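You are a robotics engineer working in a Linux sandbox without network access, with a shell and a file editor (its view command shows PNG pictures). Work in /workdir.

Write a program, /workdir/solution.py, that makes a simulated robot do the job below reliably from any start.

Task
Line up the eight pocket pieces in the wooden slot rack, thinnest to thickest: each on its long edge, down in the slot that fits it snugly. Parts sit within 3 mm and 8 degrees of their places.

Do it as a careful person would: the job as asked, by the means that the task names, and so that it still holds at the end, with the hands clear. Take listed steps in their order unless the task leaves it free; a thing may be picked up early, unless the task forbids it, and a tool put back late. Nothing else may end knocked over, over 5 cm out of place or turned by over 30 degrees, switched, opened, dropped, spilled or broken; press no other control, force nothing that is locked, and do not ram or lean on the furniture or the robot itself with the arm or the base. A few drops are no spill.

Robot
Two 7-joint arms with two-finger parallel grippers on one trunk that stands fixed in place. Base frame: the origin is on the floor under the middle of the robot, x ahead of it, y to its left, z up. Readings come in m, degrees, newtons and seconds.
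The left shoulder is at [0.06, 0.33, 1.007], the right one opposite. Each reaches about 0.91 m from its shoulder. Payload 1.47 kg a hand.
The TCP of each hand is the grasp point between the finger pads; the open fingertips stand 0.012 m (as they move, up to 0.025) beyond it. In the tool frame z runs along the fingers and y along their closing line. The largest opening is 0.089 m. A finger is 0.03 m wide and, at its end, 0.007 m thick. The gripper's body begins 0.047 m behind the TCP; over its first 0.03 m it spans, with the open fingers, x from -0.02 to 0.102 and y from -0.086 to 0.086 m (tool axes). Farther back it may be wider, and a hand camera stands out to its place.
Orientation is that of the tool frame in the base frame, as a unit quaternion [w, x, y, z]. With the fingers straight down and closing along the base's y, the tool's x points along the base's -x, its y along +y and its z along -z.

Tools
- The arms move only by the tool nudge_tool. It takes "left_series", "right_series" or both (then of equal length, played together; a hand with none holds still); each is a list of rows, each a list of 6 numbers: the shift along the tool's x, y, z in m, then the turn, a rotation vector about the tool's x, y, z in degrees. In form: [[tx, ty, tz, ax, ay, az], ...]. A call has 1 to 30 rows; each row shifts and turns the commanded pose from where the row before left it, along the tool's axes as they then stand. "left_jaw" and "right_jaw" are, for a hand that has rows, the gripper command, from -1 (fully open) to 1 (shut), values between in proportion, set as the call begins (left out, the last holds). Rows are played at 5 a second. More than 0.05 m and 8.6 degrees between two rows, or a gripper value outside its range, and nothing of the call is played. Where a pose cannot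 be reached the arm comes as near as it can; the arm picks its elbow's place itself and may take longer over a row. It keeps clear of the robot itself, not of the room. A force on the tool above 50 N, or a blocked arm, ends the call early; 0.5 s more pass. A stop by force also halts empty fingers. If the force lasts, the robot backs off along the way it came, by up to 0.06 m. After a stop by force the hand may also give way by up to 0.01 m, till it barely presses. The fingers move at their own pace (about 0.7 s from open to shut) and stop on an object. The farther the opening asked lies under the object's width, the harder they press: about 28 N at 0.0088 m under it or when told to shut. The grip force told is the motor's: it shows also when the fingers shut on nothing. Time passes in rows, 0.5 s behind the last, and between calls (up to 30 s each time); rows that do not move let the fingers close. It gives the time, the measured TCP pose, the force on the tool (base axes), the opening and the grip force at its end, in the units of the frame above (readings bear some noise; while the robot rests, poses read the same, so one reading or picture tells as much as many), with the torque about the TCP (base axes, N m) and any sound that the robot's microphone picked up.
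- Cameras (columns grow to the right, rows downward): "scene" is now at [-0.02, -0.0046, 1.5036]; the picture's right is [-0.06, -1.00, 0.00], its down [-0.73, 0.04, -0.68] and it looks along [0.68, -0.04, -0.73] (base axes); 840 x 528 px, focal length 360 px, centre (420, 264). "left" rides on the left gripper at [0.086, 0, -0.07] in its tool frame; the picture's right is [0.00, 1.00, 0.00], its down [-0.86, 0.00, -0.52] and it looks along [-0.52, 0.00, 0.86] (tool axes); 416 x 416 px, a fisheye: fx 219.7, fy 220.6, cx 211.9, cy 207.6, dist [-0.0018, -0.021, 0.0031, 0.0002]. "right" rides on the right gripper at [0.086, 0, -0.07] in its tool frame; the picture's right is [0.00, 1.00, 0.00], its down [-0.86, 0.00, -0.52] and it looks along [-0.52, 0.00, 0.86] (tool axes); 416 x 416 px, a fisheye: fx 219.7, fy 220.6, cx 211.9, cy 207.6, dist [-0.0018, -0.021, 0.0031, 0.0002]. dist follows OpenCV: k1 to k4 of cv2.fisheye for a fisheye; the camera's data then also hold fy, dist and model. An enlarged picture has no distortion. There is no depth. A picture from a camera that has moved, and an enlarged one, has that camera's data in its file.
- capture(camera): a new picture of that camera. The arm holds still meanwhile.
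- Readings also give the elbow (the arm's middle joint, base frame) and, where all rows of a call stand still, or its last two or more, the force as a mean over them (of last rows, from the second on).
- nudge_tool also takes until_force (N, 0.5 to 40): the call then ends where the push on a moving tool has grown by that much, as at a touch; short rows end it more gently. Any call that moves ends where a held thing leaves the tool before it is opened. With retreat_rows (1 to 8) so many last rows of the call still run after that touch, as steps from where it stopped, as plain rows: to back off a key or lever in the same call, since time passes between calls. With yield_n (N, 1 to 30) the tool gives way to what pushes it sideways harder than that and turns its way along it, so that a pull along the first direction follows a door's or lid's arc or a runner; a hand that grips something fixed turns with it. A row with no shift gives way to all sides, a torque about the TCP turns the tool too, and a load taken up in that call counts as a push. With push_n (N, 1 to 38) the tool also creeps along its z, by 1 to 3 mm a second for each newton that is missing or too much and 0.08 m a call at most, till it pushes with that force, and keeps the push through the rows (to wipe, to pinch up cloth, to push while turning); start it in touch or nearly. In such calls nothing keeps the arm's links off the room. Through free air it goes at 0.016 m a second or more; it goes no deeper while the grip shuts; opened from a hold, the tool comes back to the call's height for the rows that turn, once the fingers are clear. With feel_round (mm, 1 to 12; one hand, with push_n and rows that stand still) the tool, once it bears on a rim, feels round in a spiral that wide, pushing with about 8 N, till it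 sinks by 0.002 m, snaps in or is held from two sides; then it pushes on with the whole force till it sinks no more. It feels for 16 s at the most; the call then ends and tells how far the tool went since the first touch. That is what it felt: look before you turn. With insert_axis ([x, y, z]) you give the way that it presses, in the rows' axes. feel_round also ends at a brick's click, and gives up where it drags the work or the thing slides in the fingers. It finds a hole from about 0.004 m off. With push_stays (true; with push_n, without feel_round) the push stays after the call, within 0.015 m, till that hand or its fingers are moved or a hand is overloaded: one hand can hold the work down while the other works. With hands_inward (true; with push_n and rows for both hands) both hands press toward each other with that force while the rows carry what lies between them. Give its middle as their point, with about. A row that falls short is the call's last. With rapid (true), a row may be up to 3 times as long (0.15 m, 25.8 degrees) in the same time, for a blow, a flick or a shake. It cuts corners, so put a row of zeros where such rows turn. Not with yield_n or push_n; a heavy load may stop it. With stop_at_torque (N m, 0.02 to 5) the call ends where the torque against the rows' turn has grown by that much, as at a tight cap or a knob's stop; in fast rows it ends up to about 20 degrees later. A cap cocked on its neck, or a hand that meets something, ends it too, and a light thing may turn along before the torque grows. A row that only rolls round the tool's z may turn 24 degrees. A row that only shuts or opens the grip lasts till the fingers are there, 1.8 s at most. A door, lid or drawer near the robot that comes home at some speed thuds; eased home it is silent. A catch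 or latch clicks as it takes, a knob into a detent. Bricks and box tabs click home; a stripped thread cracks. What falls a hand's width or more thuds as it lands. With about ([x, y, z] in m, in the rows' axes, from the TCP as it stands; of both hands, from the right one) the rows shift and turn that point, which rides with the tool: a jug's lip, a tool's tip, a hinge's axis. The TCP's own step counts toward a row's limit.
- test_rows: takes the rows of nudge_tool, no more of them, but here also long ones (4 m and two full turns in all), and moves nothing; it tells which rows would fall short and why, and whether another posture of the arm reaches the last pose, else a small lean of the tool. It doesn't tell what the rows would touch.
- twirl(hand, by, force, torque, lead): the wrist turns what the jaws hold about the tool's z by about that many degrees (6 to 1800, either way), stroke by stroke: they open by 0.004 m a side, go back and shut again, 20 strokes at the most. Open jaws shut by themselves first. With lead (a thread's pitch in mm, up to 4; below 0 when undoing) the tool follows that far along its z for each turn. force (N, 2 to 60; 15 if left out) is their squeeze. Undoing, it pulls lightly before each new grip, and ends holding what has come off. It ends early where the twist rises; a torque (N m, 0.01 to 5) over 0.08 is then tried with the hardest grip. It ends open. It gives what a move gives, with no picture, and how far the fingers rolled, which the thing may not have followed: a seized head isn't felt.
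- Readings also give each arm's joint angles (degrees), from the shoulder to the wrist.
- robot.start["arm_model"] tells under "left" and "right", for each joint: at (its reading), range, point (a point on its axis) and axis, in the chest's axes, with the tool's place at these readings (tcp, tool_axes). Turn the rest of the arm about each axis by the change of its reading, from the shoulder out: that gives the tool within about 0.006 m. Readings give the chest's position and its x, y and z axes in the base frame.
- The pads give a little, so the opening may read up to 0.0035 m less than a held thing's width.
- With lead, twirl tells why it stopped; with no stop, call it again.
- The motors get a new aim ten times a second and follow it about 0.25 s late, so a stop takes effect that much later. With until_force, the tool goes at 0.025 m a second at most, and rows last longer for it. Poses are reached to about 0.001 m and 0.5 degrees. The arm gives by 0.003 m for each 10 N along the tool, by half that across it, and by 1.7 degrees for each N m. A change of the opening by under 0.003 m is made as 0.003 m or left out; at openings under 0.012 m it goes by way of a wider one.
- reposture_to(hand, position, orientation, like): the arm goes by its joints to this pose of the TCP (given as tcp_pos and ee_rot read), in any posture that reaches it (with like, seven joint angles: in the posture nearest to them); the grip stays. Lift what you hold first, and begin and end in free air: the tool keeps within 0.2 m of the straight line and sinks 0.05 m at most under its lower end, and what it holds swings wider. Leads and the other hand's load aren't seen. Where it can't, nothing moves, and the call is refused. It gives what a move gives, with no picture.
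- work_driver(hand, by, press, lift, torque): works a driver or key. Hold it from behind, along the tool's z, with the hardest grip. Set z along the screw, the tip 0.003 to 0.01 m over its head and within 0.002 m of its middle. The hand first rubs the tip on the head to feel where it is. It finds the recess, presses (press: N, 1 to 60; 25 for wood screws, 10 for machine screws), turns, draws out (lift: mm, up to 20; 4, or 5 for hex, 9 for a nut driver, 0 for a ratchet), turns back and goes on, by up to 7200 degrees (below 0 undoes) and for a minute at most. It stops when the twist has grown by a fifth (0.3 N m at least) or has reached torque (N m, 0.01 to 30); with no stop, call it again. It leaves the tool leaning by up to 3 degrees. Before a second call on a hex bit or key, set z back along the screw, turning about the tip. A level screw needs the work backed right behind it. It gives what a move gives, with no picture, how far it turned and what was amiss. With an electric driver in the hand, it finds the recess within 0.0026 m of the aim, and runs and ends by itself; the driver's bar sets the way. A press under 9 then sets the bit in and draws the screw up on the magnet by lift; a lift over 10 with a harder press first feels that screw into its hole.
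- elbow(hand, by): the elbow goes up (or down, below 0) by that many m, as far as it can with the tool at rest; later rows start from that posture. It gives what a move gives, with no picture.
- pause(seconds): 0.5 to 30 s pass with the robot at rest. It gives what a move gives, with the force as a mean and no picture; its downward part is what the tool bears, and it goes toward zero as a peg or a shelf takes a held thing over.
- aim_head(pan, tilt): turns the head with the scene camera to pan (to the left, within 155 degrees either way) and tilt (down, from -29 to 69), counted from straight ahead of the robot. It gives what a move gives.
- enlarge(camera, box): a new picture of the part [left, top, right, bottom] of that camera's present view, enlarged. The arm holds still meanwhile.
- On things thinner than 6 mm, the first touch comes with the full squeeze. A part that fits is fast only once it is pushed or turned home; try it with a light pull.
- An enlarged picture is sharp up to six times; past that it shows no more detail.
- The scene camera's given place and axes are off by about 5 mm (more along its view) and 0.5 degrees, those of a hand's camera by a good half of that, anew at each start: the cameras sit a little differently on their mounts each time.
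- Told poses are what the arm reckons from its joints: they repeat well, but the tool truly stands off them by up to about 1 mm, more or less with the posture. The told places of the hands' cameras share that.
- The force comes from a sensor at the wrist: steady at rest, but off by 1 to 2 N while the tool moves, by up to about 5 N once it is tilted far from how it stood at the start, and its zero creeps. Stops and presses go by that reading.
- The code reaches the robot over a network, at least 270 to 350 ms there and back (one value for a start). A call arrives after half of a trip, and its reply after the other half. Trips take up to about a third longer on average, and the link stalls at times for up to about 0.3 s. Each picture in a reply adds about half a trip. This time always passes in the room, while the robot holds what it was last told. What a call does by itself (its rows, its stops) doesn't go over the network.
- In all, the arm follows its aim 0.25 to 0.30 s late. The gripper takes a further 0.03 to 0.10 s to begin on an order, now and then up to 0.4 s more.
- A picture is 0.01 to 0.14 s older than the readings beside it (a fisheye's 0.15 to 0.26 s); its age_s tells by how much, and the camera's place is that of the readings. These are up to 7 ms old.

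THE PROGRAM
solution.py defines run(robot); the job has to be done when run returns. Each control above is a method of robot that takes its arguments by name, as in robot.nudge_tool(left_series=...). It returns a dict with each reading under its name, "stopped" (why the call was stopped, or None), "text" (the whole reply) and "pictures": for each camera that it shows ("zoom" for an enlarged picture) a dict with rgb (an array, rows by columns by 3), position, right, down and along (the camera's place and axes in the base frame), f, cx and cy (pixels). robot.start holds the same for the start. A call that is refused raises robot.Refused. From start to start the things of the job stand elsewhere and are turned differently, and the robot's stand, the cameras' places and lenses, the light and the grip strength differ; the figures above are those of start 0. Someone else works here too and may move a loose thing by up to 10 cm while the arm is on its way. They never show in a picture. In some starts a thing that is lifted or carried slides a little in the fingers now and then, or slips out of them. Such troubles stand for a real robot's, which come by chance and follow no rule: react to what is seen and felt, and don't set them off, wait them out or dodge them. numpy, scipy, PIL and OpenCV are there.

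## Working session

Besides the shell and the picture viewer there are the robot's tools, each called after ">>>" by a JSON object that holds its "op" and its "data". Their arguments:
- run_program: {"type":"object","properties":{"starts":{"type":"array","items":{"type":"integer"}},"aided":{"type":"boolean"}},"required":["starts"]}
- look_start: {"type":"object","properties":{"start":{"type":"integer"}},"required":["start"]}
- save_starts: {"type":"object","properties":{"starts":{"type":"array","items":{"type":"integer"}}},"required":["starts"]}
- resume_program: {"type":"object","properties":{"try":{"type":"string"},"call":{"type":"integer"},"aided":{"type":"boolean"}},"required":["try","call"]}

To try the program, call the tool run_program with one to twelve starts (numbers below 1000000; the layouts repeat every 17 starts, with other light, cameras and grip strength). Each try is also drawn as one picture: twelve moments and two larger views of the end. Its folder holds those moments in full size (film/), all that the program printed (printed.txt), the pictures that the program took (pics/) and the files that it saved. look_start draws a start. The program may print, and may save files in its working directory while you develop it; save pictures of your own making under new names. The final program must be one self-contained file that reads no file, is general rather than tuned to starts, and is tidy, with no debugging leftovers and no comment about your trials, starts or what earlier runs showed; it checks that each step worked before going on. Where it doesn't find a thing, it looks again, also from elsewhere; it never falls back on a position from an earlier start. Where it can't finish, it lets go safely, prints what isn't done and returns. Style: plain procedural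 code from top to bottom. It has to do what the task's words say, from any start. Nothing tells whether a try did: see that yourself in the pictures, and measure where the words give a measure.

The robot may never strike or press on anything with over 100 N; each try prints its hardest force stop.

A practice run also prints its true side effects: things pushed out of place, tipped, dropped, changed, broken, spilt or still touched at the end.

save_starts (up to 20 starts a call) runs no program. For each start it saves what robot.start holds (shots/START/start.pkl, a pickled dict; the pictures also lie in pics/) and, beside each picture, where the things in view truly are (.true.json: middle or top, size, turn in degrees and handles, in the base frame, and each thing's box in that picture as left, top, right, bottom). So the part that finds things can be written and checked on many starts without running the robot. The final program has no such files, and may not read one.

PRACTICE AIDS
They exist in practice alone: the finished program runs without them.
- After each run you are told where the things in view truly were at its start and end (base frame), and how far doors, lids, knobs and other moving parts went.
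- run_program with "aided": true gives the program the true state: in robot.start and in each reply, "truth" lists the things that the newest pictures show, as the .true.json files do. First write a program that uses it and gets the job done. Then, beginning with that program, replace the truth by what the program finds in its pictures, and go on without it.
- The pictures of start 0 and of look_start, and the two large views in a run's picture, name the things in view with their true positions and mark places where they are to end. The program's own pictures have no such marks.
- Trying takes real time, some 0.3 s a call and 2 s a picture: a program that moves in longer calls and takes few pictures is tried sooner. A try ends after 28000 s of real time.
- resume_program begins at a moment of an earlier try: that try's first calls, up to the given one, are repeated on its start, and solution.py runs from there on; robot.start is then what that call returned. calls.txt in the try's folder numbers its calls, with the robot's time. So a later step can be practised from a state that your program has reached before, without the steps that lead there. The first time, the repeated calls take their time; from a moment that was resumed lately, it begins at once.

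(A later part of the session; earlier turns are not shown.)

```bash
cd /workdir && ls -la . dev runs && cat dev/base.py
```

```text
.:
total 72
drwxr-xr-x  7 agent agent  4096 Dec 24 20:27 .
drwxr-xr-x 22 root  root   4096 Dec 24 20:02 ..
-rw-r--r--  1 agent agent  3930 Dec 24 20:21 ba.py
drwxr-xr-x  2 agent agent  4096 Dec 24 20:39 dev
-rw-r--r--  1 agent agent  1321 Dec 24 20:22 fg.py
-rw-r--r--  1 agent agent  1182 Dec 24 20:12 kin.py
-rw-r--r--  1 agent agent   518 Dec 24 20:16 mont.py
drwxr-xr-x  2 agent agent  4096 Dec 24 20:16 pics
drwxr-xr-x 21 agent agent  4096 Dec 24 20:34 runs
drwxr-xr-x 19 agent agent  4096 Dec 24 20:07 shots
-rw-r--r--  1 agent agent 17107 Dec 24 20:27 solution.py
drwxr-xr-x  3 agent agent  4096 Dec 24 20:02 start0
-rw-r--r--  1 agent agent   641 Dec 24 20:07 tab.py
-rw-r--r--  1 agent agent   848 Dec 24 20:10 util.py

dev:
total 36
drwxr-xr-x 2 agent agent  4096 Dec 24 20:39 .
drwxr-xr-x 7 agent agent  4096 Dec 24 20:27 ..
-rw-r--r-- 1 agent agent  6131 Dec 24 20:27 aided.py
-rw-r--r-- 1 agent agent 10018 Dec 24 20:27 base.py
-rw-r--r-- 1 agent agent   958 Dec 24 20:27 tail.py
-rw-r--r-- 1 agent agent  1535 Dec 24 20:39 trace.py

runs:
total 84
drwxr-xr-x 21 agent agent 4096 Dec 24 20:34 .
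drwxr-xr-x  7 agent agent 4096 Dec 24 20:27 ..
drwxr-xr-x  3 agent agent 4096 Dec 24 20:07 002_start1
drwxr-xr-x  4 agent agent 4096 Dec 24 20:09 003_start0
drwxr-xr-x  4 agent agent 4096 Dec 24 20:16 004_start12
drwxr-xr-x  4 agent agent 4096 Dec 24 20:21 005_start12
drwxr-xr-x  4 agent agent 4096 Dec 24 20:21 005_start29
drwxr-xr-x  4 agent agent 4096 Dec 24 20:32 006_start1
drwxr-xr-x  4 agent agent 4096 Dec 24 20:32 006_start12
drwxr-xr-x  4 agent agent 4096 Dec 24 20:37 007_start0
drwxr-xr-x  4 agent agent 4096 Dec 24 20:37 007_start13
drwxr-xr-x  4 agent agent 4096 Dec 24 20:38 007_start15
drwxr-xr-x  4 agent agent 4096 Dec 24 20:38 007_start2
drwxr-xr-x  4 agent agent 4096 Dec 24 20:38 007_start21
drwxr-xr-x  4 agent agent 4096 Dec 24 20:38 007_start23
drwxr-xr-x  4 agent agent 4096 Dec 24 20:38 007_start29
drwxr-xr-x  4 agent agent 4096 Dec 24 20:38 007_start3
drwxr-xr-x  4 agent agent 4096 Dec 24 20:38 007_start33
drwxr-xr-x  4 agent agent 4096 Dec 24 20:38 007_start5
drwxr-xr-x  4 agent agent 4096 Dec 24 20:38 007_start7
drwxr-xr-x  4 agent agent 4096 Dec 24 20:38 007_start8
"""Line up the eight pocket pieces in the slot rack, each down in the slot that fits it."""
import cv2
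import numpy as np
from scipy.ndimage import gaussian_filter1d
from scipy.optimize import least_squares
from scipy.spatial.transform import Rotation

NAMES = ["bottle opener", "key finder", "keyring light", "pocket loupe", "pocket compass",
         "pill case", "pocket tape measure", "pocket level"]
THICK = np.array([8, 10, 12, 14, 16, 18, 20, 22]) / 1000
HEIGHT = np.array([26, 30, 27, 30, 33, 29, 34, 27]) / 1000
LENGTH = 0.058
SLOT_AT = np.array([-140, -107, -72, -35, 4, 45, 88, 133]) / 1000
SLOT_PLAY, SLOT_LENGTH, SLOT_DEPTH = 0.0013, 0.0604, 0.012
TABLE_Z, BOARD_Z, RACK_Z = 0.760, 0.768, 0.790
SIDE = {"left": 1, "right": -1}
OPENING, TIP, FINGER_HALF = 0.0888, 0.024, 0.015
CAMERA_AT = np.array([0.086, 0, -0.070])
CAMERA_AXES = Rotation.from_matrix([[0, -0.8557, -0.5175], [1, 0, 0], [0, -0.5175, 0.8557]]).as_matrix()
UP = np.array([0.0, 0.0, 1.0])

def turn(vector):
    return Rotation.from_rotvec(vector).as_matrix()

def level_axes(heading):
    return turn(UP * np.radians(heading))

def tool_axes(axes, lean):
    return axes @ turn([0, -np.radians(lean), 0]) @ np.diag([1.0, -1.0, -1.0])

def tool_pose(job, hand):
    w, x, y, z = job["now"][hand + "_ee_rot"]
    return np.array(job["now"][hand + "_tcp_pos"], float), Rotation.from_quat([x, y, z, w]).as_matrix()

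def rows_through(start, poses, step):
    rows = []
    place, axes = start
    for goal, goal_axes in poses:
        spin = Rotation.from_matrix(axes.T @ goal_axes).as_rotvec()
        count = int(max(1, np.ceil(np.linalg.norm(goal - place) / step), np.ceil(np.degrees(np.linalg.norm(spin)) / 8)))
        for _ in range(count):
            rows.append([float(v) for v in np.r_[axes.T @ (goal - place), np.degrees(spin)] / count])
            axes = axes @ turn(spin / count)
        place = goal
    return rows

def move(job, hand, poses, step=0.04, gap=None, **options):
    rows = rows_through(tool_pose(job, hand), poses, step)
    if gap is not None:
        options[hand + "_jaw"] = float(np.clip(1 - 2 * gap / OPENING, -1, 1))
    for first in range(0, len(rows), 30):
        job["now"] = job["robot"].nudge_tool(**{hand + "_series": rows[first:first + 30]}, **options)
        if job["now"]["stopped"]:
            return False
    return True

def grip(job, hand, gap):
    jaw = float(np.clip(1 - 2 * gap / OPENING, -1, 1))
    job["now"] = job["robot"].nudge_tool(**{hand + "_series": [[0] * 6], hand + "_jaw": jaw})
    return job["now"][hand + "_finger_gap"]

def reposture(job, hand, place, axes):
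    x, y, z, w = (float(v) for v in Rotation.from_matrix(axes).as_quat())
    job["now"] = job["robot"].reposture_to(hand=hand, position=[float(v) for v in place], orientation=[w, x, y, z],
                                           like=[-30, 20, 30, 110, -20, 50, 10])

def park_pose(hand):
    return np.array([0.40, 0.60 * SIDE[hand], 1.02]), tool_axes(level_axes(35 * SIDE[hand]), 0)

def stretch(hand, place, axes):
    wrist = place - 0.247 * axes[:, 2] - [0.06, 0.33 * SIDE[hand], 1.007]
    along = wrist @ axes[:, 2]
    return np.hypot(along, np.linalg.norm(wrist - along * axes[:, 2]) - 0.076)

def project(view, points):
    x, y, z = np.moveaxis((points - view["place"]) @ view["axes"], -1, 0)
    if "dist" in view:
        radius = np.hypot(x, y) + 1e-9
        angle = np.arctan2(radius, z)
        scale = angle * np.polyval([*view["dist"][::-1], 1], angle ** 2) / radius
    else:
        scale = 1 / np.maximum(z, 1e-3)
    return np.stack([view["cx"] + view["f"] * scale * x, view["cy"] + view.get("fy", view["f"]) * scale * y], -1)

def as_view(picture, offset=(np.zeros(3), np.eye(3))):
    axes = np.stack([picture["right"], picture["down"], picture["along"]], 1)
    view = {key: picture[key] for key in ("f", "fy", "cx", "cy", "dist") if key in picture}
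    view.update(rgb=picture["rgb"].astype(np.float32), place=picture["position"] + axes @ offset[0], axes=axes @ offset[1])
    view["tool_axes"] = axes @ CAMERA_AXES.T
    view["tcp"] = picture["position"] - view["tool_axes"] @ CAMERA_AT
    return view

def sample(view, points):
    pixels = (project(view, points) - 0.5).astype(np.float32)
    flat = pixels.reshape(len(pixels), -1, 2)
    colours = cv2.remap(view["rgb"], flat[..., 0], flat[..., 1], cv2.INTER_LINEAR)
    inside = ((pixels >= 0) & (pixels <= np.array(view["rgb"].shape[1::-1]) - 1)).all(-1)
    return colours.reshape(*pixels.shape[:-1], 3), inside

def hand_look(job, hand, points=None):
    if points is None:
        return as_view(job["robot"].capture(camera=hand)["pictures"][hand], job["offset"][hand])
    place, axes = tool_pose(job, hand)
    lens = dict(job["lens"][hand], place=place + axes @ CAMERA_AT, axes=axes @ CAMERA_AXES)
    pixels = project(lens, points)
    middle, half = (pixels.min(0) + pixels.max(0)) / 2, np.clip(np.ptp(pixels, axis=0).max() / 2, 35, 130)
    middle = np.clip(middle, half, 416 - half)
    box = [int(v) for v in np.r_[middle - half, middle + half]]
    return as_view(job["robot"].enlarge(camera=hand, box=box)["pictures"]["zoom"], job["offset"][hand])

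def find_edges(view, points, normals, tangents, reach):
    steps = np.linspace(-reach, reach, 2 * int(reach / 0.0001) + 1)
    spread = np.linspace(-0.0015, 0.0015, 7)
    colours, inside = sample(view, points[:, None, None] + steps[:, None, None] * normals[:, None, None]
                             + spread[:, None] * tangents[:, None, None])
    slope = gaussian_filter1d(colours[..., :2].mean((2, 3)), 2.5, axis=1, order=1)
    row, peak = np.arange(len(points)), slope[:, 1:-1].argmax(1) + 1
    before, top, after = slope[row, peak - 1], slope[row, peak], slope[row, peak + 1]
    shift = steps[peak] + 0.0001 * np.clip(0.5 * (before - after) / (before - 2 * top + after - 1e-9), -1, 1)
    return points + shift[:, None] * normals, inside.all((1, 2)), top

def miss(eye, rays, points, tangents):
    across = np.cross(rays, tangents)
    return 1000 * ((points - eye) * across).sum(1) / np.linalg.norm(across, axis=1)

def calibrate(job, hand):
    half = job["now"][hand + "_finger_gap"] / 2 + 0.00723
    points, normals = [], []
    for side in (-1, 1):
        points += [[FINGER_HALF, side * half, z] for z in (-0.002, 0.001, 0.004)]
        normals += [[0, side, 0]] * 3
        points += [[FINGER_HALF, side * (half - 0.0027), 0.0103]] * 2
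        normals += [[0, 0, 1]] * 2
    points, normals = np.array(points), np.array(normals, float)
    tangents = np.cross([1, 0, 0], normals)
    place, axes = tool_pose(job, hand)
    view = hand_look(job, hand, place + np.array([[0.015, y, 0.005] for y in (-0.062, 0.062)]) @ axes.T)
    x = np.zeros(6)
    for reach in (0.006, 0.006, 0.003, 0.0015):
        view.update(place=CAMERA_AT + CAMERA_AXES @ x[:3] / 1000, axes=CAMERA_AXES @ turn(np.radians(x[3:])))
        found, inside, strength = find_edges(view, points, normals, tangents, reach)
        rays = (found - view["place"]) @ view["axes"]
        def misfit(x):
            eye, eye_axes = CAMERA_AT + CAMERA_AXES @ x[:3] / 1000, CAMERA_AXES @ turn(np.radians(x[3:]))
            return np.r_[miss(eye, rays @ eye_axes.T, points, tangents), x * [0.02, 0.02, 0.02, 0.3, 0.3, 0.15]]
        x = least_squares(misfit, x, loss="soft_l1", f_scale=0.3).x
    job["offset"][hand] = (x[:3] / 1000, turn(np.radians(x[3:])))
    return x, np.abs(misfit(x)[:len(points)]).max()

def slot_edges(slots):
    points, normals, owners = [], [], []
    for slot in slots:
        half = (THICK[slot] + SLOT_PLAY) / 2
        for side in (-1, 1):
            points += [[SLOT_AT[slot] + side * half, y, 0] for y in np.linspace(-0.027, 0.027, 13)]
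            points += [[SLOT_AT[slot] + k * half, side * SLOT_LENGTH / 2, 0] for k in (-0.5, 0, 0.5)]
            normals += [[side, 0, 0]] * 13 + [[0, side, 0]] * 3
        owners += [slot] * 32
    return np.array(points), np.array(normals, float), np.array(owners)

def behind(view, points, boxes):
    hidden = np.zeros(len(points), bool)
    for centre, axes, half in boxes:
        eye, rays = (view["place"] - centre) @ axes, (points - view["place"]) @ axes + 1e-12
        ends = np.stack([(-half - eye) / rays, (half - eye) / rays])
        enter, leave = ends.min(0).max(1), ends.max(0).min(1)
        hidden |= (enter < leave) & (enter < 1) & (leave > 0)
    return hidden

def fit_rack(view, rack, slots, boxes=(), reaches=(0.006, 0.003, 0.0015, 0.001), firm=0.02):
    points, normals, owners = slot_edges(slots)
    tangents = np.cross(UP, normals)
    origin, axes = rack
    keep = ~behind(view, origin + points @ axes.T, boxes)
    points, normals, tangents, owners = points[keep], normals[keep], tangents[keep], owners[keep]
    pivot = points.mean(0)
    x = np.zeros(6)
    def posed(x):
        new_axes = axes @ turn(np.radians(x[3:]))
        return origin + axes @ (pivot + x[:3] / 1000) - new_axes @ pivot, new_axes
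    for reach in reaches:
        at, frame = posed(x)
        found, inside, strength = find_edges(view, at + points @ frame.T, normals @ frame.T, tangents @ frame.T, reach)
        clear = inside & (strength > 0.8)
        def misses(x):
            at, frame = posed(x)
            return miss(view["place"], found - view["place"], at + points @ frame.T, tangents @ frame.T)
        x = least_squares(lambda x: np.r_[misses(x)[clear], x * [0.01, 0.01, firm, 10 * firm, 10 * firm, 0.01]], x,
                          loss="cauchy", f_scale=100 * reach).x
    good = clear & (np.abs(misses(x)) < 0.3)
    return posed(x), (int(good.sum()), int(inside.sum())), x

def slot_pose(rack, slot):
    origin, axes = rack
    along = axes[:, 1] * np.sign(axes[0, 1])
    return origin + axes[:, 0] * SLOT_AT[slot], np.stack([along, np.cross(axes[:, 2], along), axes[:, 2]], 1)

def hold_pose(foot, axes, lean):
    tool = tool_axes(axes, lean)
    rise = SLOT_DEPTH + 0.002 + FINGER_HALF * np.sin(np.radians(lean))
    return foot + rise * axes[:, 2] - TIP * tool[:, 2], tool
```

```bash
cd /workdir && cat dev/aided.py dev/tail.py dev/trace.py util.py mont.py; nproc; free -g
```

```text
def truth(job):
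    for t in job["now"].get("truth", []): job["T"][t["name"]] = t
    return job["T"]
def true_rack(job):
    t = truth(job)["slot rack"]; R = level_axes(t["yaw"])
    return np.array(t["centre"]) + [0, 0, 0.015] + R[:, 1] * 0.0075, R
def refresh(job):
    job["robot"].capture(camera="scene"); job["now"] = job["robot"].pause(seconds=0.5); truth(job)
def run(robot):
    job = dict(robot=robot, now=robot.start, T={}, offset={h: (np.zeros(3), np.eye(3)) for h in SIDE},
               lens={h: as_view(robot.start["pictures"][h]) for h in SIDE})
    truth(job)
    for hand in SIDE: reposture(job, hand, *park_pose(hand))
    robot.aim_head(pan=0, tilt=48)
    sc = as_view(robot.capture(camera="scene")["pictures"]["scene"])
    for y0, y1 in ((-0.05, 0.6), (-0.6, 0.05)):
        px = project(sc, np.array([[x, y, 0.77] for x in (0.45, 0.85) for y in (y0, y1)]))
        robot.enlarge(camera="scene", box=[int(v) for v in np.r_[px.min(0), px.max(0)]]); job["now"] = robot.pause(seconds=0.5); truth(job)
    rack = true_rack(job); filled = []
    for hand, sg in SIDE.items():
        s, A = slot_pose(rack, 3 if True else 0)
        R = tool_axes(A, 20); reposture(job, hand, rack[0] + [-0.07, 0.08 * sg, 0.13], R)
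        note("calib", hand, calibrate(job, hand))
        rack = true_rack(job)
        rack, q, x = fit_rack(hand_look(job, hand), rack, [k for k in range(8) if k not in filled]); note("rack wide", q, x)
        mine = [i for i in range(8) if (job["T"][NAMES[i]]["centre"][1] > rack[0][1] + 0.2 * sg) == (sg > 0) and i not in filled]
        mine.sort(key=lambda i: sg * slot_pose(rack, i)[0][1])
        for i in mine:
            s, A = slot_pose(rack, i)
            leans = [L for L in (0, 10, 20, 30, 40) if stretch(hand, *hold_pose(s + [0, 0, 0.04], A, L)) < (0.60 if L < 40 else 0.64)]
            if not leans: note("unreachable", i); continue
            for k in range(2):
                t = truth(job)[NAMES[i]]; B = level_axes((t["yaw"] + 180) % 180 - 90); foot = np.array([*t["centre"][:2], t["foot_top_z"][0]])
                lean = [L for L in leans if stretch(hand, *hold_pose(foot, B, L)) < 0.60 or L == leans[-1]][0]
                p, R = hold_pose(foot, B, lean); here = tool_pose(job, hand)
                move(job, hand, [(np.r_[here[0][:2], max(here[0][2], p[2] + 0.06)], here[1]), (p + [0, 0, 0.06], R)], gap=0.06)
                if k == 0: hand_look(job, hand, foot + np.array([[a, b, 0.015] for a in (-0.05, 0.05) for b in (-0.05, 0.05)])); job["now"] = robot.pause(seconds=0.5)
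            note("piece", i, "lean", lean, t)
            move(job, hand, [(p + [0, 0, 0.02], R), (p, R)], step=0.015, gap=THICK[i] + 0.024)
            g = grip(job, hand, 0)
            near = np.array([[a, b, 0.02] for a in (-0.045, 0.045) for b in (-0.03, 0.03)])
            hand_look(job, hand, foot + near)
            hp, hR = hold_pose(s + [0, 0, 0.036] - A[:, 0] * 0.03, A, lean)
            move(job, hand, [(np.r_[p[:2], hp[2]], R), (hp, hR)], step=0.03)
            done = False
            for attempt in range(3):
                if job["now"][hand + "_finger_gap"] < THICK[i] - 0.003: note("DROPPED", i); break
                view = hand_look(job, hand, s + np.array([[a, b, 0.0] for a in (-0.08, 0.045) for b in (-0.05, 0.05)]) @ A.T)
                job["now"] = robot.pause(seconds=0.5)
                here, hereR = view["tcp"], view["tool_axes"]
                boxes = [(here + hereR @ [0, 0, -0.03], hereR, np.array([0.02, THICK[i] / 2 + 0.014, 0.057])),
                         (s + [0, 0, 0.036 + HEIGHT[i] / 2] - A[:, 0] * 0.03, A, np.array([0.034, THICK[i] / 2 + 0.003, HEIGHT[i] / 2 + 0.003]))]
                boxes += [(slot_pose(rack, k)[0], A, np.array([0.031, THICK[k] / 2 + 0.002, HEIGHT[k] - 0.010])) for k in filled]
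                tr = true_rack(job)
                if np.linalg.norm(tr[0] - rack[0]) > 0.008:
                    note("RACK MOVED"); rack = tr; s, A = slot_pose(rack, i)
                    hp, hR = hold_pose(s + [0, 0, 0.036] - A[:, 0] * 0.03, A, lean); move(job, hand, [(hp, hR)]); continue
                rack, q, x = fit_rack(view, rack, [k for k in range(8) if k not in filled], boxes, firm=0.2); note("rack", q, x)
                s, A = slot_pose(rack, i)
                mp, mR = hold_pose(s + A[:, 2] * 0.004, A, lean)
                move(job, hand, [(mp + A[:, 2] * 0.02, mR), (mp, mR)], step=0.015)
                for k in range(3):
                    here, hereR = tool_pose(job, hand)
                    e = A.T @ (here + TIP * hereR[:, 2] - mp - TIP * mR[:, 2]) * 1000; er = np.degrees(A.T @ Rotation.from_matrix(hereR @ mR.T).as_rotvec()); note("mouth", e, er)
                    if abs(e[1]) + 0.5 * abs(er[2]) < 0.35 or k == 2: break
                    mp = mp - A[:, 2] * 0.001; move(job, hand, [(mp, mR)])
                bp, _ = hold_pose(s - A[:, 2] * SLOT_DEPTH, A, lean)
                free = move(job, hand, [(bp - A[:, 2] * 0.004, mR)], step=0.003, until_force=6)
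                here, hereR = tool_pose(job, hand); e = A.T @ (here - bp) * 1000
                note("INSERT", i, "free" if free else "stop", e, job["now"][hand + "_contact_force"], job["now"][hand + "_finger_gap"])
                if e[2] < 5:
                    grip(job, hand, THICK[i] + 0.012); done = True
                    move(job, hand, [(here + [0, 0, 0.06], hereR)], step=0.02)
                    hand_look(job, hand, s + np.array([[a, b, 0.0] for a in (-0.05, 0.05) for b in (-0.05, 0.05)]) @ A.T)
                    filled.append(i); break
                move(job, hand, [(here + [0, 0, 0.02], hereR), (hp, hR)], step=0.02)
            if not done:
                note("FAILED", i); hand_look(job, hand); grip(job, hand, 0.06); refresh(job)
        here, hereR = tool_pose(job, hand); move(job, hand, [(here + [0, 0, 0.1], hereR), park_pose(hand)], gap=OPENING)
    px = project(sc, rack[0] + np.array([[x, y, 0.0] for x in (-0.12, 0.12) for y in (-0.22, 0.22)]))
    robot.enlarge(camera="scene", box=[int(v) for v in np.r_[px.min(0), px.max(0)]]); robot.pause(seconds=0.5)
    print("filled", sorted(filled))

import pickle as _pk
np.set_printoptions(precision=2, suppress=True, linewidth=250)
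_LOG, _TXT = [], open("notes.txt", "w")
def note(*a):
    print(f"[{len(_LOG)}]", *a, file=_TXT, flush=True)
class _Proxy:
    def __init__(s, r): s.r, s.start, s.Refused = r, r.start, r.Refused
    def __getattr__(s, n):
        f = getattr(s.r, n)
        def call(**k):
            out = f(**k)
            _LOG.append(dict(call=n, args=k, out={a: b for a, b in out.items() if a not in ("pictures", "arm_model")}, pics=list(out.get("pictures", {}))))
            extra = [l for l in out["text"].split("\n") if not l.startswith(("left_", "right_", "chest", "head", "clock", "taken", "stopped in row")) and "allow a turn" not in l and "f, cx" not in l]
            if extra and n != "test_rows": note("   TEXT", n, extra)
            return out
        return call
_run = run
def run(robot):
    try: _run(_Proxy(robot))
    finally: _pk.dump(_LOG, open("log.pkl", "wb"))
import sys,pickle,numpy as np
from scipy.spatial.transform import Rotation as Rot
np.set_printoptions(precision=1,suppress=True,linewidth=200)
NAMES = ["bottle opener", "key finder", "keyring light", "pocket loupe", "pocket compass","pill case", "pocket tape measure", "pocket level"]
def trace(run,a=None,b=None,name=None):
    L=pickle.load(open(run+'/log.pkl','rb')); last={}; held={}
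    for k,l in enumerate(L):
        o=l['out']; T={t['name']:t for t in o.get('truth',[])}
        for h in('left','right'):
            if h+'_tcp_pos' not in o: continue
            g=o[h+'_finger_gap']; f=o[h+'_grip_force']
            if f>8 and g>0.005 and h not in held: held[h]=NAMES[int(np.clip(round((g*1000-8)/2),0,7))]
            if h not in held: continue
            n=held[h]; t=T.get(n); q=o[h+'_ee_rot']; R=Rot.from_quat([*q[1:],q[0]]).as_matrix(); p=np.array(o[h+'_tcp_pos'])
            y=R[:,1]; x=np.cross([0,0,1],y); 
            if t:
                d=np.array(t['centre'])-p; v=np.array([d@x*1000,d[2]*1000,t['tilt']])
                ch=n in last and abs(v-last[n]).max()>2.2
                if ch or (a is not None and a<=k<=b): print(run[-8:],k+1,l['call'],o['clock'],n,'rel',last.get(n),'->',v,'gap',g,f,'tcp',p*1000,'F',o[h+'_contact_force'],(o['stopped'] or '')[:100])
                last[n]=v
            if f<8 or g<0.005:
                if g<0.005: print(run[-8:],k+1,l['call'],o['clock'],n,'LOST',t,o['stopped'],p*1000)
                del held[h]
if __name__=='__main__':
    for r in sys.argv[1:]: trace(r)
import numpy as np, json, cv2
from PIL import Image
def load(path):
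    p=json.load(open(path+'.json')); p={k:(np.array(v) if isinstance(v,list) else v) for k,v in p.items()}
    p['rgb']=np.array(Image.open(path+'.png').convert('RGB')); return p
def project(p,X):
    X=np.asarray(X,float); d=X-p['position']
    x,y,z=d@p['right'],d@p['down'],d@p['along']
    if p.get('model')=='fisheye':
        r=np.hypot(x,y)+1e-12; t=np.arctan2(r,z); k=p['dist']
        td=t*(1+k[0]*t**2+k[1]*t**4+k[2]*t**6+k[3]*t**8)
        return np.stack([p['cx']+p['f']*td*x/r,p['cy']+p['fy']*td*y/r],-1)
    return np.stack([p['cx']+p['f']*x/z,p['cy']+p['f']*y/z],-1)
def rect(p,o,u,v,us,vs):
    U,V=np.meshgrid(us,vs)
    X=o+U[...,None]*u+V[...,None]*v
    px=project(p,X).astype(np.float32)-0.5
    return cv2.remap(p['rgb'],px[...,0],px[...,1],cv2.INTER_CUBIC)
import sys,pickle
from PIL import Image,ImageDraw
def mont(ims,out,cols=4,size=416,tags=None):
    rows=(len(ims)+cols-1)//cols
    W=Image.new('RGB',(cols*size,rows*size))
    for i,im in enumerate(ims):
        im=Image.fromarray(im) if not isinstance(im,Image.Image) else im
        k=size/max(im.size); im=im.resize((int(im.size[0]*k),int(im.size[1]*k)),Image.LANCZOS)
        if tags: ImageDraw.Draw(im).text((4,4),str(tags[i]),fill=(255,255,0))
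        W.paste(im,((i%cols)*size,(i//cols)*size))
    W.save(out)
2
               total        used        free      shared  buff/cache   available
Mem:               3           0           3           0           0           3
Swap:              0           0           0
```

```bash
cd /workdir && cat runs/007_start2/notes.txt | cut -c1-260; echo ------; cat runs/007_start8/notes.txt | cut -c1-260
```

```text
[10] calib left (array([-3.31, -1.5 ,  4.33,  0.02, -0.05, -0.11]), np.float64(0.013829874922753716))
[11] rack wide (189, 256) [-0.76  0.11  0.17  0.06  0.21  0.56]
[15] piece 1 lean 0 {'name': 'key finder', 'centre': [0.594, 0.378, 0.783], 'size': [0.01, 0.058, 0.03], 'yaw': -103.0, 'tilt': 0, 'foot_top_z': [0.768, 0.798]}
[21] rack (86, 86) [ 0.15  0.57 -0.39 -0.04  0.   -0.01]
[22] mouth [-0.5  -0.1  -0.33] [ 0.02  0.24 -0.1 ]
[23] INSERT 1 stop [ 1.22  0.01 -0.33] [-0.3, 0.2, 0.6] 0.01
[30] piece 3 lean 0 {'name': 'pocket loupe', 'centre': [0.494, 0.299, 0.783], 'size': [0.014, 0.058, 0.03], 'yaw': -87.0, 'tilt': 0, 'foot_top_z': [0.768, 0.798]}
[36] rack (85, 85) [ 0.17  0.06 -0.38 -0.03  0.   -0.02]
[37] mouth [ 0.47 -0.44  0.41] [-0.17 -0.16  0.4 ]
[38] mouth [-0.17  1.03 -0.98] [-0.09  0.29 -0.3 ]
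[39] mouth [ 0.48 -0.44  0.31] [ 0.27 -0.35  0.17]
[40] INSERT 3 stop [ 0.43 -0.58 12.01] [0.3, 0.7, 0.0] 0.014
[43] rack (83, 85) [-0.39  0.21  0.05 -0.01 -0.01 -0.01]
[44] mouth [-0.08 -0.52  0.36] [ 0.03 -0.3   0.07]
[45] mouth [0.13 0.68 0.27] [ 0.03 -0.3   0.07]
[46] mouth [-0.17 -0.57 -0.34] [-0.19  0.44 -0.4 ]
[47] INSERT 3 stop [ 0.69  0.23 11.36] [-0.1, 1.0, -0.3] 0.014
[50] rack (85, 85) [ 0.3  -0.16  0.03 -0.   -0.01 -0.01]
[51] mouth [ 0.38 -0.02  0.84] [-0.09 -0.28  0.53]
[52] INSERT 3 stop [ 0.19 -0.16 11.84] [0.4, 0.6, 0.0] 0.014
[53] FAILED 3
[61] piece 4 lean 0 {'name': 'pocket compass', 'centre': [0.504, 0.389, 0.784], 'size': [0.016, 0.058, 0.033], 'yaw': 87.0, 'tilt': 0, 'foot_top_z': [0.768, 0.801]}
[67] rack (67, 85) [-0.3  -0.03  0.13 -0.03  0.03 -0.06]
[68] mouth [ 0.27 -0.42  0.25] [-0.24  0.02 -0.22]
[69] mouth [ 0.31 -0.64  0.35] [ 0.19 -0.17  0.25]
[70] mouth [-0.47  0.8   0.05] [-0.24  0.02 -0.22]
[71] INSERT 4 stop [ 0.74  0.21 -0.05] [-0.1, 0.8, 0.3] 0.016
[78] piece 7 lean 0 {'name': 'pocket level', 'centre': [0.583, 0.289, 0.781], 'size': [0.022, 0.058, 0.027], 'yaw': -101.0, 'tilt': 0, 'foot_top_z': [0.768, 0.795]}
[84] rack (40, 43) [ 0.21 -0.69  1.16 -0.02 -0.03 -0.02]
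[85] mouth [-0.65 -0.21 -0.34] [0.24 0.3  0.27]
[86] INSERT 7 stop [ 0.35  0.17 -0.45] [0.4, 0.1, 0.2] 0.022
[92] calib right (array([ 0.29, -0.81,  2.11,  0.03,  0.02,  0.07]), np.float64(0.026726377603444755))
[93] rack wide (89, 160) [ 0.51 -0.03 -2.8   0.69  0.37  0.05]
[97] piece 6 lean 0 {'name': 'pocket tape measure', 'centre': [0.506, -0.283, 0.785], 'size': [0.02, 0.058, 0.034], 'yaw': -80.0, 'tilt': 0, 'foot_top_z': [0.768, 0.802]}
[103] rack (43, 50) [-0.78  0.64  0.86 -0.02 -0.02  0.26]
[104] mouth [ 0.18  0.45 -0.39] [-0.26 -0.11  0.14]
[105] mouth [-0.23 -0.74  0.7 ] [ 0.29 -0.32  0.14]
[106] mouth [ 0.01  0.23 -0.49] [-0.07  0.33  0.03]
[107] INSERT 6 stop [0.85 0.44 2.62] [1.0, -0.8, 0.8] 0.02
[114] piece 5 lean 0 {'name': 'pill case', 'centre': [0.606, -0.362, 0.782], 'size': [0.018, 0.058, 0.029], 'yaw': -92.0, 'tilt': 0, 'foot_top_z': [0.768, 0.797]}
[120] rack (21, 21) [-0.06 -0.12  2.19  0.   -0.   -0.15]
[121] mouth [-0.31 -0.32 -0.35] [-0.11  0.1   0.28]
[122] mouth [ 0.56 -0.56 -0.44] [ 0.01  0.08 -0.28]
[123] mouth [-0.47  1.02  0.95] [-0.11  0.1   0.28]
[124] INSERT 5 stop [0.87 0.12 0.26] [0.3, -0.3, 1.0] 0.018
[131] piece 2 lean 0 {'name': 'keyring light', 'centre': [0.595, -0.273, 0.781], 'size': [0.012, 0.058, 0.027], 'yaw': 89.0, 'tilt': 0, 'foot_top_z': [0.768, 0.795]}
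[137] rack (31, 54) [-0.03 -0.08 -1.89 -0.01 -0.01  0.2 ]
[138] mouth [-0.55  0.04 -0.37] [-0.11  0.11 -0.03]
[139] INSERT 2 stop [1.24 0.15 1.05] [0.6, -0.4, 1.3] 0.012
[146] piece 0 lean 0 {'name': 'bottle opener', 'centre': [0.517, -0.373, 0.781], 'size': [0.008, 0.058, 0.026], 'yaw': -75.0, 'tilt': 0, 'foot_top_z': [0.768, 0.794]}
[152] rack (21, 21) [-0.18  0.39 -2.33 -0.   -0.   -0.13]
[153] mouth [-0.3   0.43  0.16] [ 0.    0.09 -0.24]
[154] mouth [ 0.76 -0.35  0.07] [-0.02 -0.03  0.22]
[155] mouth [-0.36  0.05 -0.24] [-0.02 -0.03  0.22]
[156] INSERT 0 stop [0.8  0.08 2.97] [0.9, -0.5, 0.8] 0.008
------
[10] calib left (array([-0.59,  0.01, -1.37, -0.  , -0.01,  0.19]), np.float64(0.013777450879250553))
[11] rack wide (163, 256) [ 0.38  0.23 -0.72  1.7  -0.07  0.47]
[11] unreachable 7
[15] piece 4 lean 20 {'name': 'pocket compass', 'centre': [0.621, 0.32, 0.784], 'size': [0.016, 0.058, 0.033], 'yaw': 87.0, 'tilt': 0, 'foot_top_z': [0.768, 0.801]}
[21] rack (70, 76) [ 0.06  0.27 -0.26 -0.02  0.01 -0.04]
[22] mouth [-0.09 -0.29 -0.14] [-0.21 -0.22  0.23]
[23] mouth [-0.63 -0.49  0.28] [0.07 0.43 0.25]
[24] mouth [0.38 0.86 0.59] [ 0.3  -0.44 -0.28]
[25] INSERT 4 stop [-0.24  0.49  1.33] [0.5, 0.0, 0.4] 0.016
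[32] piece 3 lean 10 {'name': 'pocket loupe', 'centre': [0.611, 0.23, 0.783], 'size': [0.014, 0.058, 0.03], 'yaw': -87.0, 'tilt': 0, 'foot_top_z': [0.768, 0.798]}
[38] rack (48, 49) [ 0.33 -0.59 -0.53 -0.02 -0.   -0.31]
[39] mouth [-0.04 -0.14  0.64] [-0.    0.1  -0.03]
[40] INSERT 3 stop [0.3  0.64 1.93] [0.4, 0.0, 0.1] 0.0141
[47] piece 1 lean 0 {'name': 'key finder', 'centre': [0.711, 0.309, 0.783], 'size': [0.01, 0.058, 0.03], 'yaw': -103.0, 'tilt': 0, 'foot_top_z': [0.768, 0.798]}
[53] rack (82, 85) [-0.21  0.04  0.8  -1.05  0.01  0.27]
[54] mouth [ 0.54 -0.51  0.08] [-0.24 -0.14  0.16]
[55] mouth [-0.8   0.43 -0.61] [0.14 0.48 0.16]
[56] mouth [-0.01 -0.26  0.88] [-0.19  0.09 -0.32]
[57] INSERT 1 stop [ 1.03 -0.15 12.57] [0.2, 1.2, 1.1] 0.0101
[60] rack (85, 85) [ 0.19 -0.03  0.04 -0.   -0.01 -0.04]
[61] mouth [-0.09 -0.43  0.16] [ 0.13 -0.11 -0.06]
[62] mouth [0.27 0.73 0.25] [-0.29  0.11 -0.05]
[63] mouth [-0.25 -0.25 -0.04] [ 0.13 -0.11 -0.06]
[64] INSERT 1 stop [-0.03 -0.22 12.75] [-0.2, 0.8, 0.0] 0.0101
[67] rack (85, 85) [-0.38  0.31 -0.01  0.    0.    0.05]
[68] mouth [ 0.12 -0.44  0.56] [-0.15 -0.27 -0.1 ]
[69] mouth [ 0.6   0.64 -1.04] [ 0.09  0.26 -0.1 ]
[70] mouth [-1.6  -0.46  0.68] [-0.15 -0.27 -0.1 ]
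[71] INSERT 1 stop [0.7  0.43 1.05] [-0.1, 0.4, 0.3] 0.0101
[77] calib right (array([-0.1 ,  0.37,  3.11, -0.12,  0.15, -1.64]), np.float64(0.40862054447058066))
[78] rack wide (111, 160) [-1.   -3.69 -4.56 -0.3  -0.23  1.99]
[82] piece 0 lean 10 {'name': 'bottle opener', 'centre': [0.607, -0.42, 0.781], 'size': [0.008, 0.058, 0.026], 'yaw': -81.0, 'tilt': 0, 'foot_top_z': [0.768, 0.794]}
[88] rack (19, 19) [ 1.21  4.03 -4.44 -0.   -0.   -0.02]
[89] mouth [0.66 0.42 2.75] [ 0.27  0.21 -0.02]
[90] mouth [2.42 0.34 0.71] [ 0.12 -0.46 -0.26]
[91] mouth [2.34 0.42 1.43] [ 0.05 -0.69 -0.13]
[92] INSERT 0 stop [1.09 0.07 9.27] [0.4, 0.3, 1.8] 0.008
[95] RACK MOVED
[98] rack (19, 21) [ 0.81  0.08 -7.73  0.   -0.    0.97]
[99] mouth [0.73 0.59 0.81] [ 0.09 -0.21 -0.02]
[100] mouth [0.71 0.49 1.72] [ 0.29 -0.38 -0.12]
[101] mouth [0.75 0.45 2.59] [ 0.35 -0.05  0.25]
[102] INSERT 0 stop [2.39 0.39 7.29] [0.8, 0.5, 1.5] 0.008
[103] FAILED 0
[111] piece 2 lean 0 {'name': 'keyring light', 'centre': [0.694, -0.327, 0.781], 'size': [0.012, 0.058, 0.027], 'yaw': 83.0, 'tilt': 0, 'foot_top_z': [0.768, 0.795]}
[117] rack (21, 21) [-0.07 -1.78  6.04 -0.    0.   -0.18]
[118] mouth [0.3  0.32 0.59] [-0.2  -0.31  0.29]
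[119] mouth [-0.14  0.33 -0.31] [ 0.03  0.11 -0.18]
[120] mouth [-0.38  0.12  0.39] [ 0.03  0.11 -0.18]
[121] INSERT 2 stop [2.31 0.14 2.69] [3.1, 2.3, -1.1] 0.012
[128] piece 5 lean 0 {'name': 'pill case', 'centre': [0.697, -0.417, 0.782], 'size': [0.018, 0.058, 0.029], 'yaw': -98.0, 'tilt': 0, 'foot_top_z': [0.768, 0.797]}
[134] rack (45, 50) [ 0.33 -2.4  -2.35  0.02  0.01  0.37]
[135] mouth [ 0.31  0.29 -0.06] [-0.06  0.27 -0.08]
[136] INSERT 5 stop [2.66 0.43 6.14] [4.7, 2.7, -2.4] 0.0181
[139] rack (44, 49) [-0.38 -0.11  0.07  0.01  0.01  0.01]
[140] mouth [ 0.39  0.44 -0.23] [ 0.   -0.33 -0.09]
[141] mouth [ 0.01 -0.11  0.57] [ 0.14 -0.25 -0.09]
[142] INSERT 5 stop [ 1.76  0.28 13.77] [1.3, 1.8, 0.8] 0.0181
[145] rack (45, 48) [-0.15 -0.26 -0.05  0.02  0.01  0.06]
[146] mouth [0.78 0.26 0.22] [ 0.35 -0.29  0.21]
[147] mouth [-0.62  0.47  0.62] [-0.26  0.1  -0.37]
[148] mouth [0.05 0.14 1.32] [-0.12  0.19  0.21]
[149] INSERT 5 stop [2.67 0.24 4.62] [2.8, 2.0, 0.0] 0.0181
[156] piece 6 lean 10 {'name': 'pocket tape measure', 'centre': [0.605, -0.391, 0.785], 'size': [0.02, 0.058, 0.034], 'yaw': -72.0, 'tilt': 0, 'foot_top_z': [0.768, 0.802]}
[162] rack (45, 45) [ 0.19 -0.14 -0.17  0.01  0.02 -0.03]
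[163] mouth [ 0.69 -0.17  0.2 ] [-0.22 -0.09  0.09]
[164] INSERT 6 stop [2.18 0.42 7.89] [2.2, 2.2, 0.1] 0.0199
[167] rack (45, 45) [ 0.24 -0.61 -0.25  0.01  0.01 -0.03]
[168] mouth [-0.15  0.61  0.36] [ 0.09 -0.17  0.29]
[169] mouth [-0.12  0.47  0.56] [ 0.09 -0.17  0.29]
[170] mouth [ 0.26  0.52 -0.58] [ 0.06  0.44 -0.33]
[171] INSERT 6 stop [ 1.37  0.34 11.95] [0.5, 2.2, 0.5] 0.0199
[174] rack (45, 45) [-0.1   0.34  0.3   0.01  0.01  0.06]
[175] mouth [0.33 0.01 0.37] [-0.29 -0.18  0.19]
[176] INSERT 6 stop [1.96 0.52 9.75] [3.2, 2.6, -0.1] 0.0199
[177] FAILED 6
```

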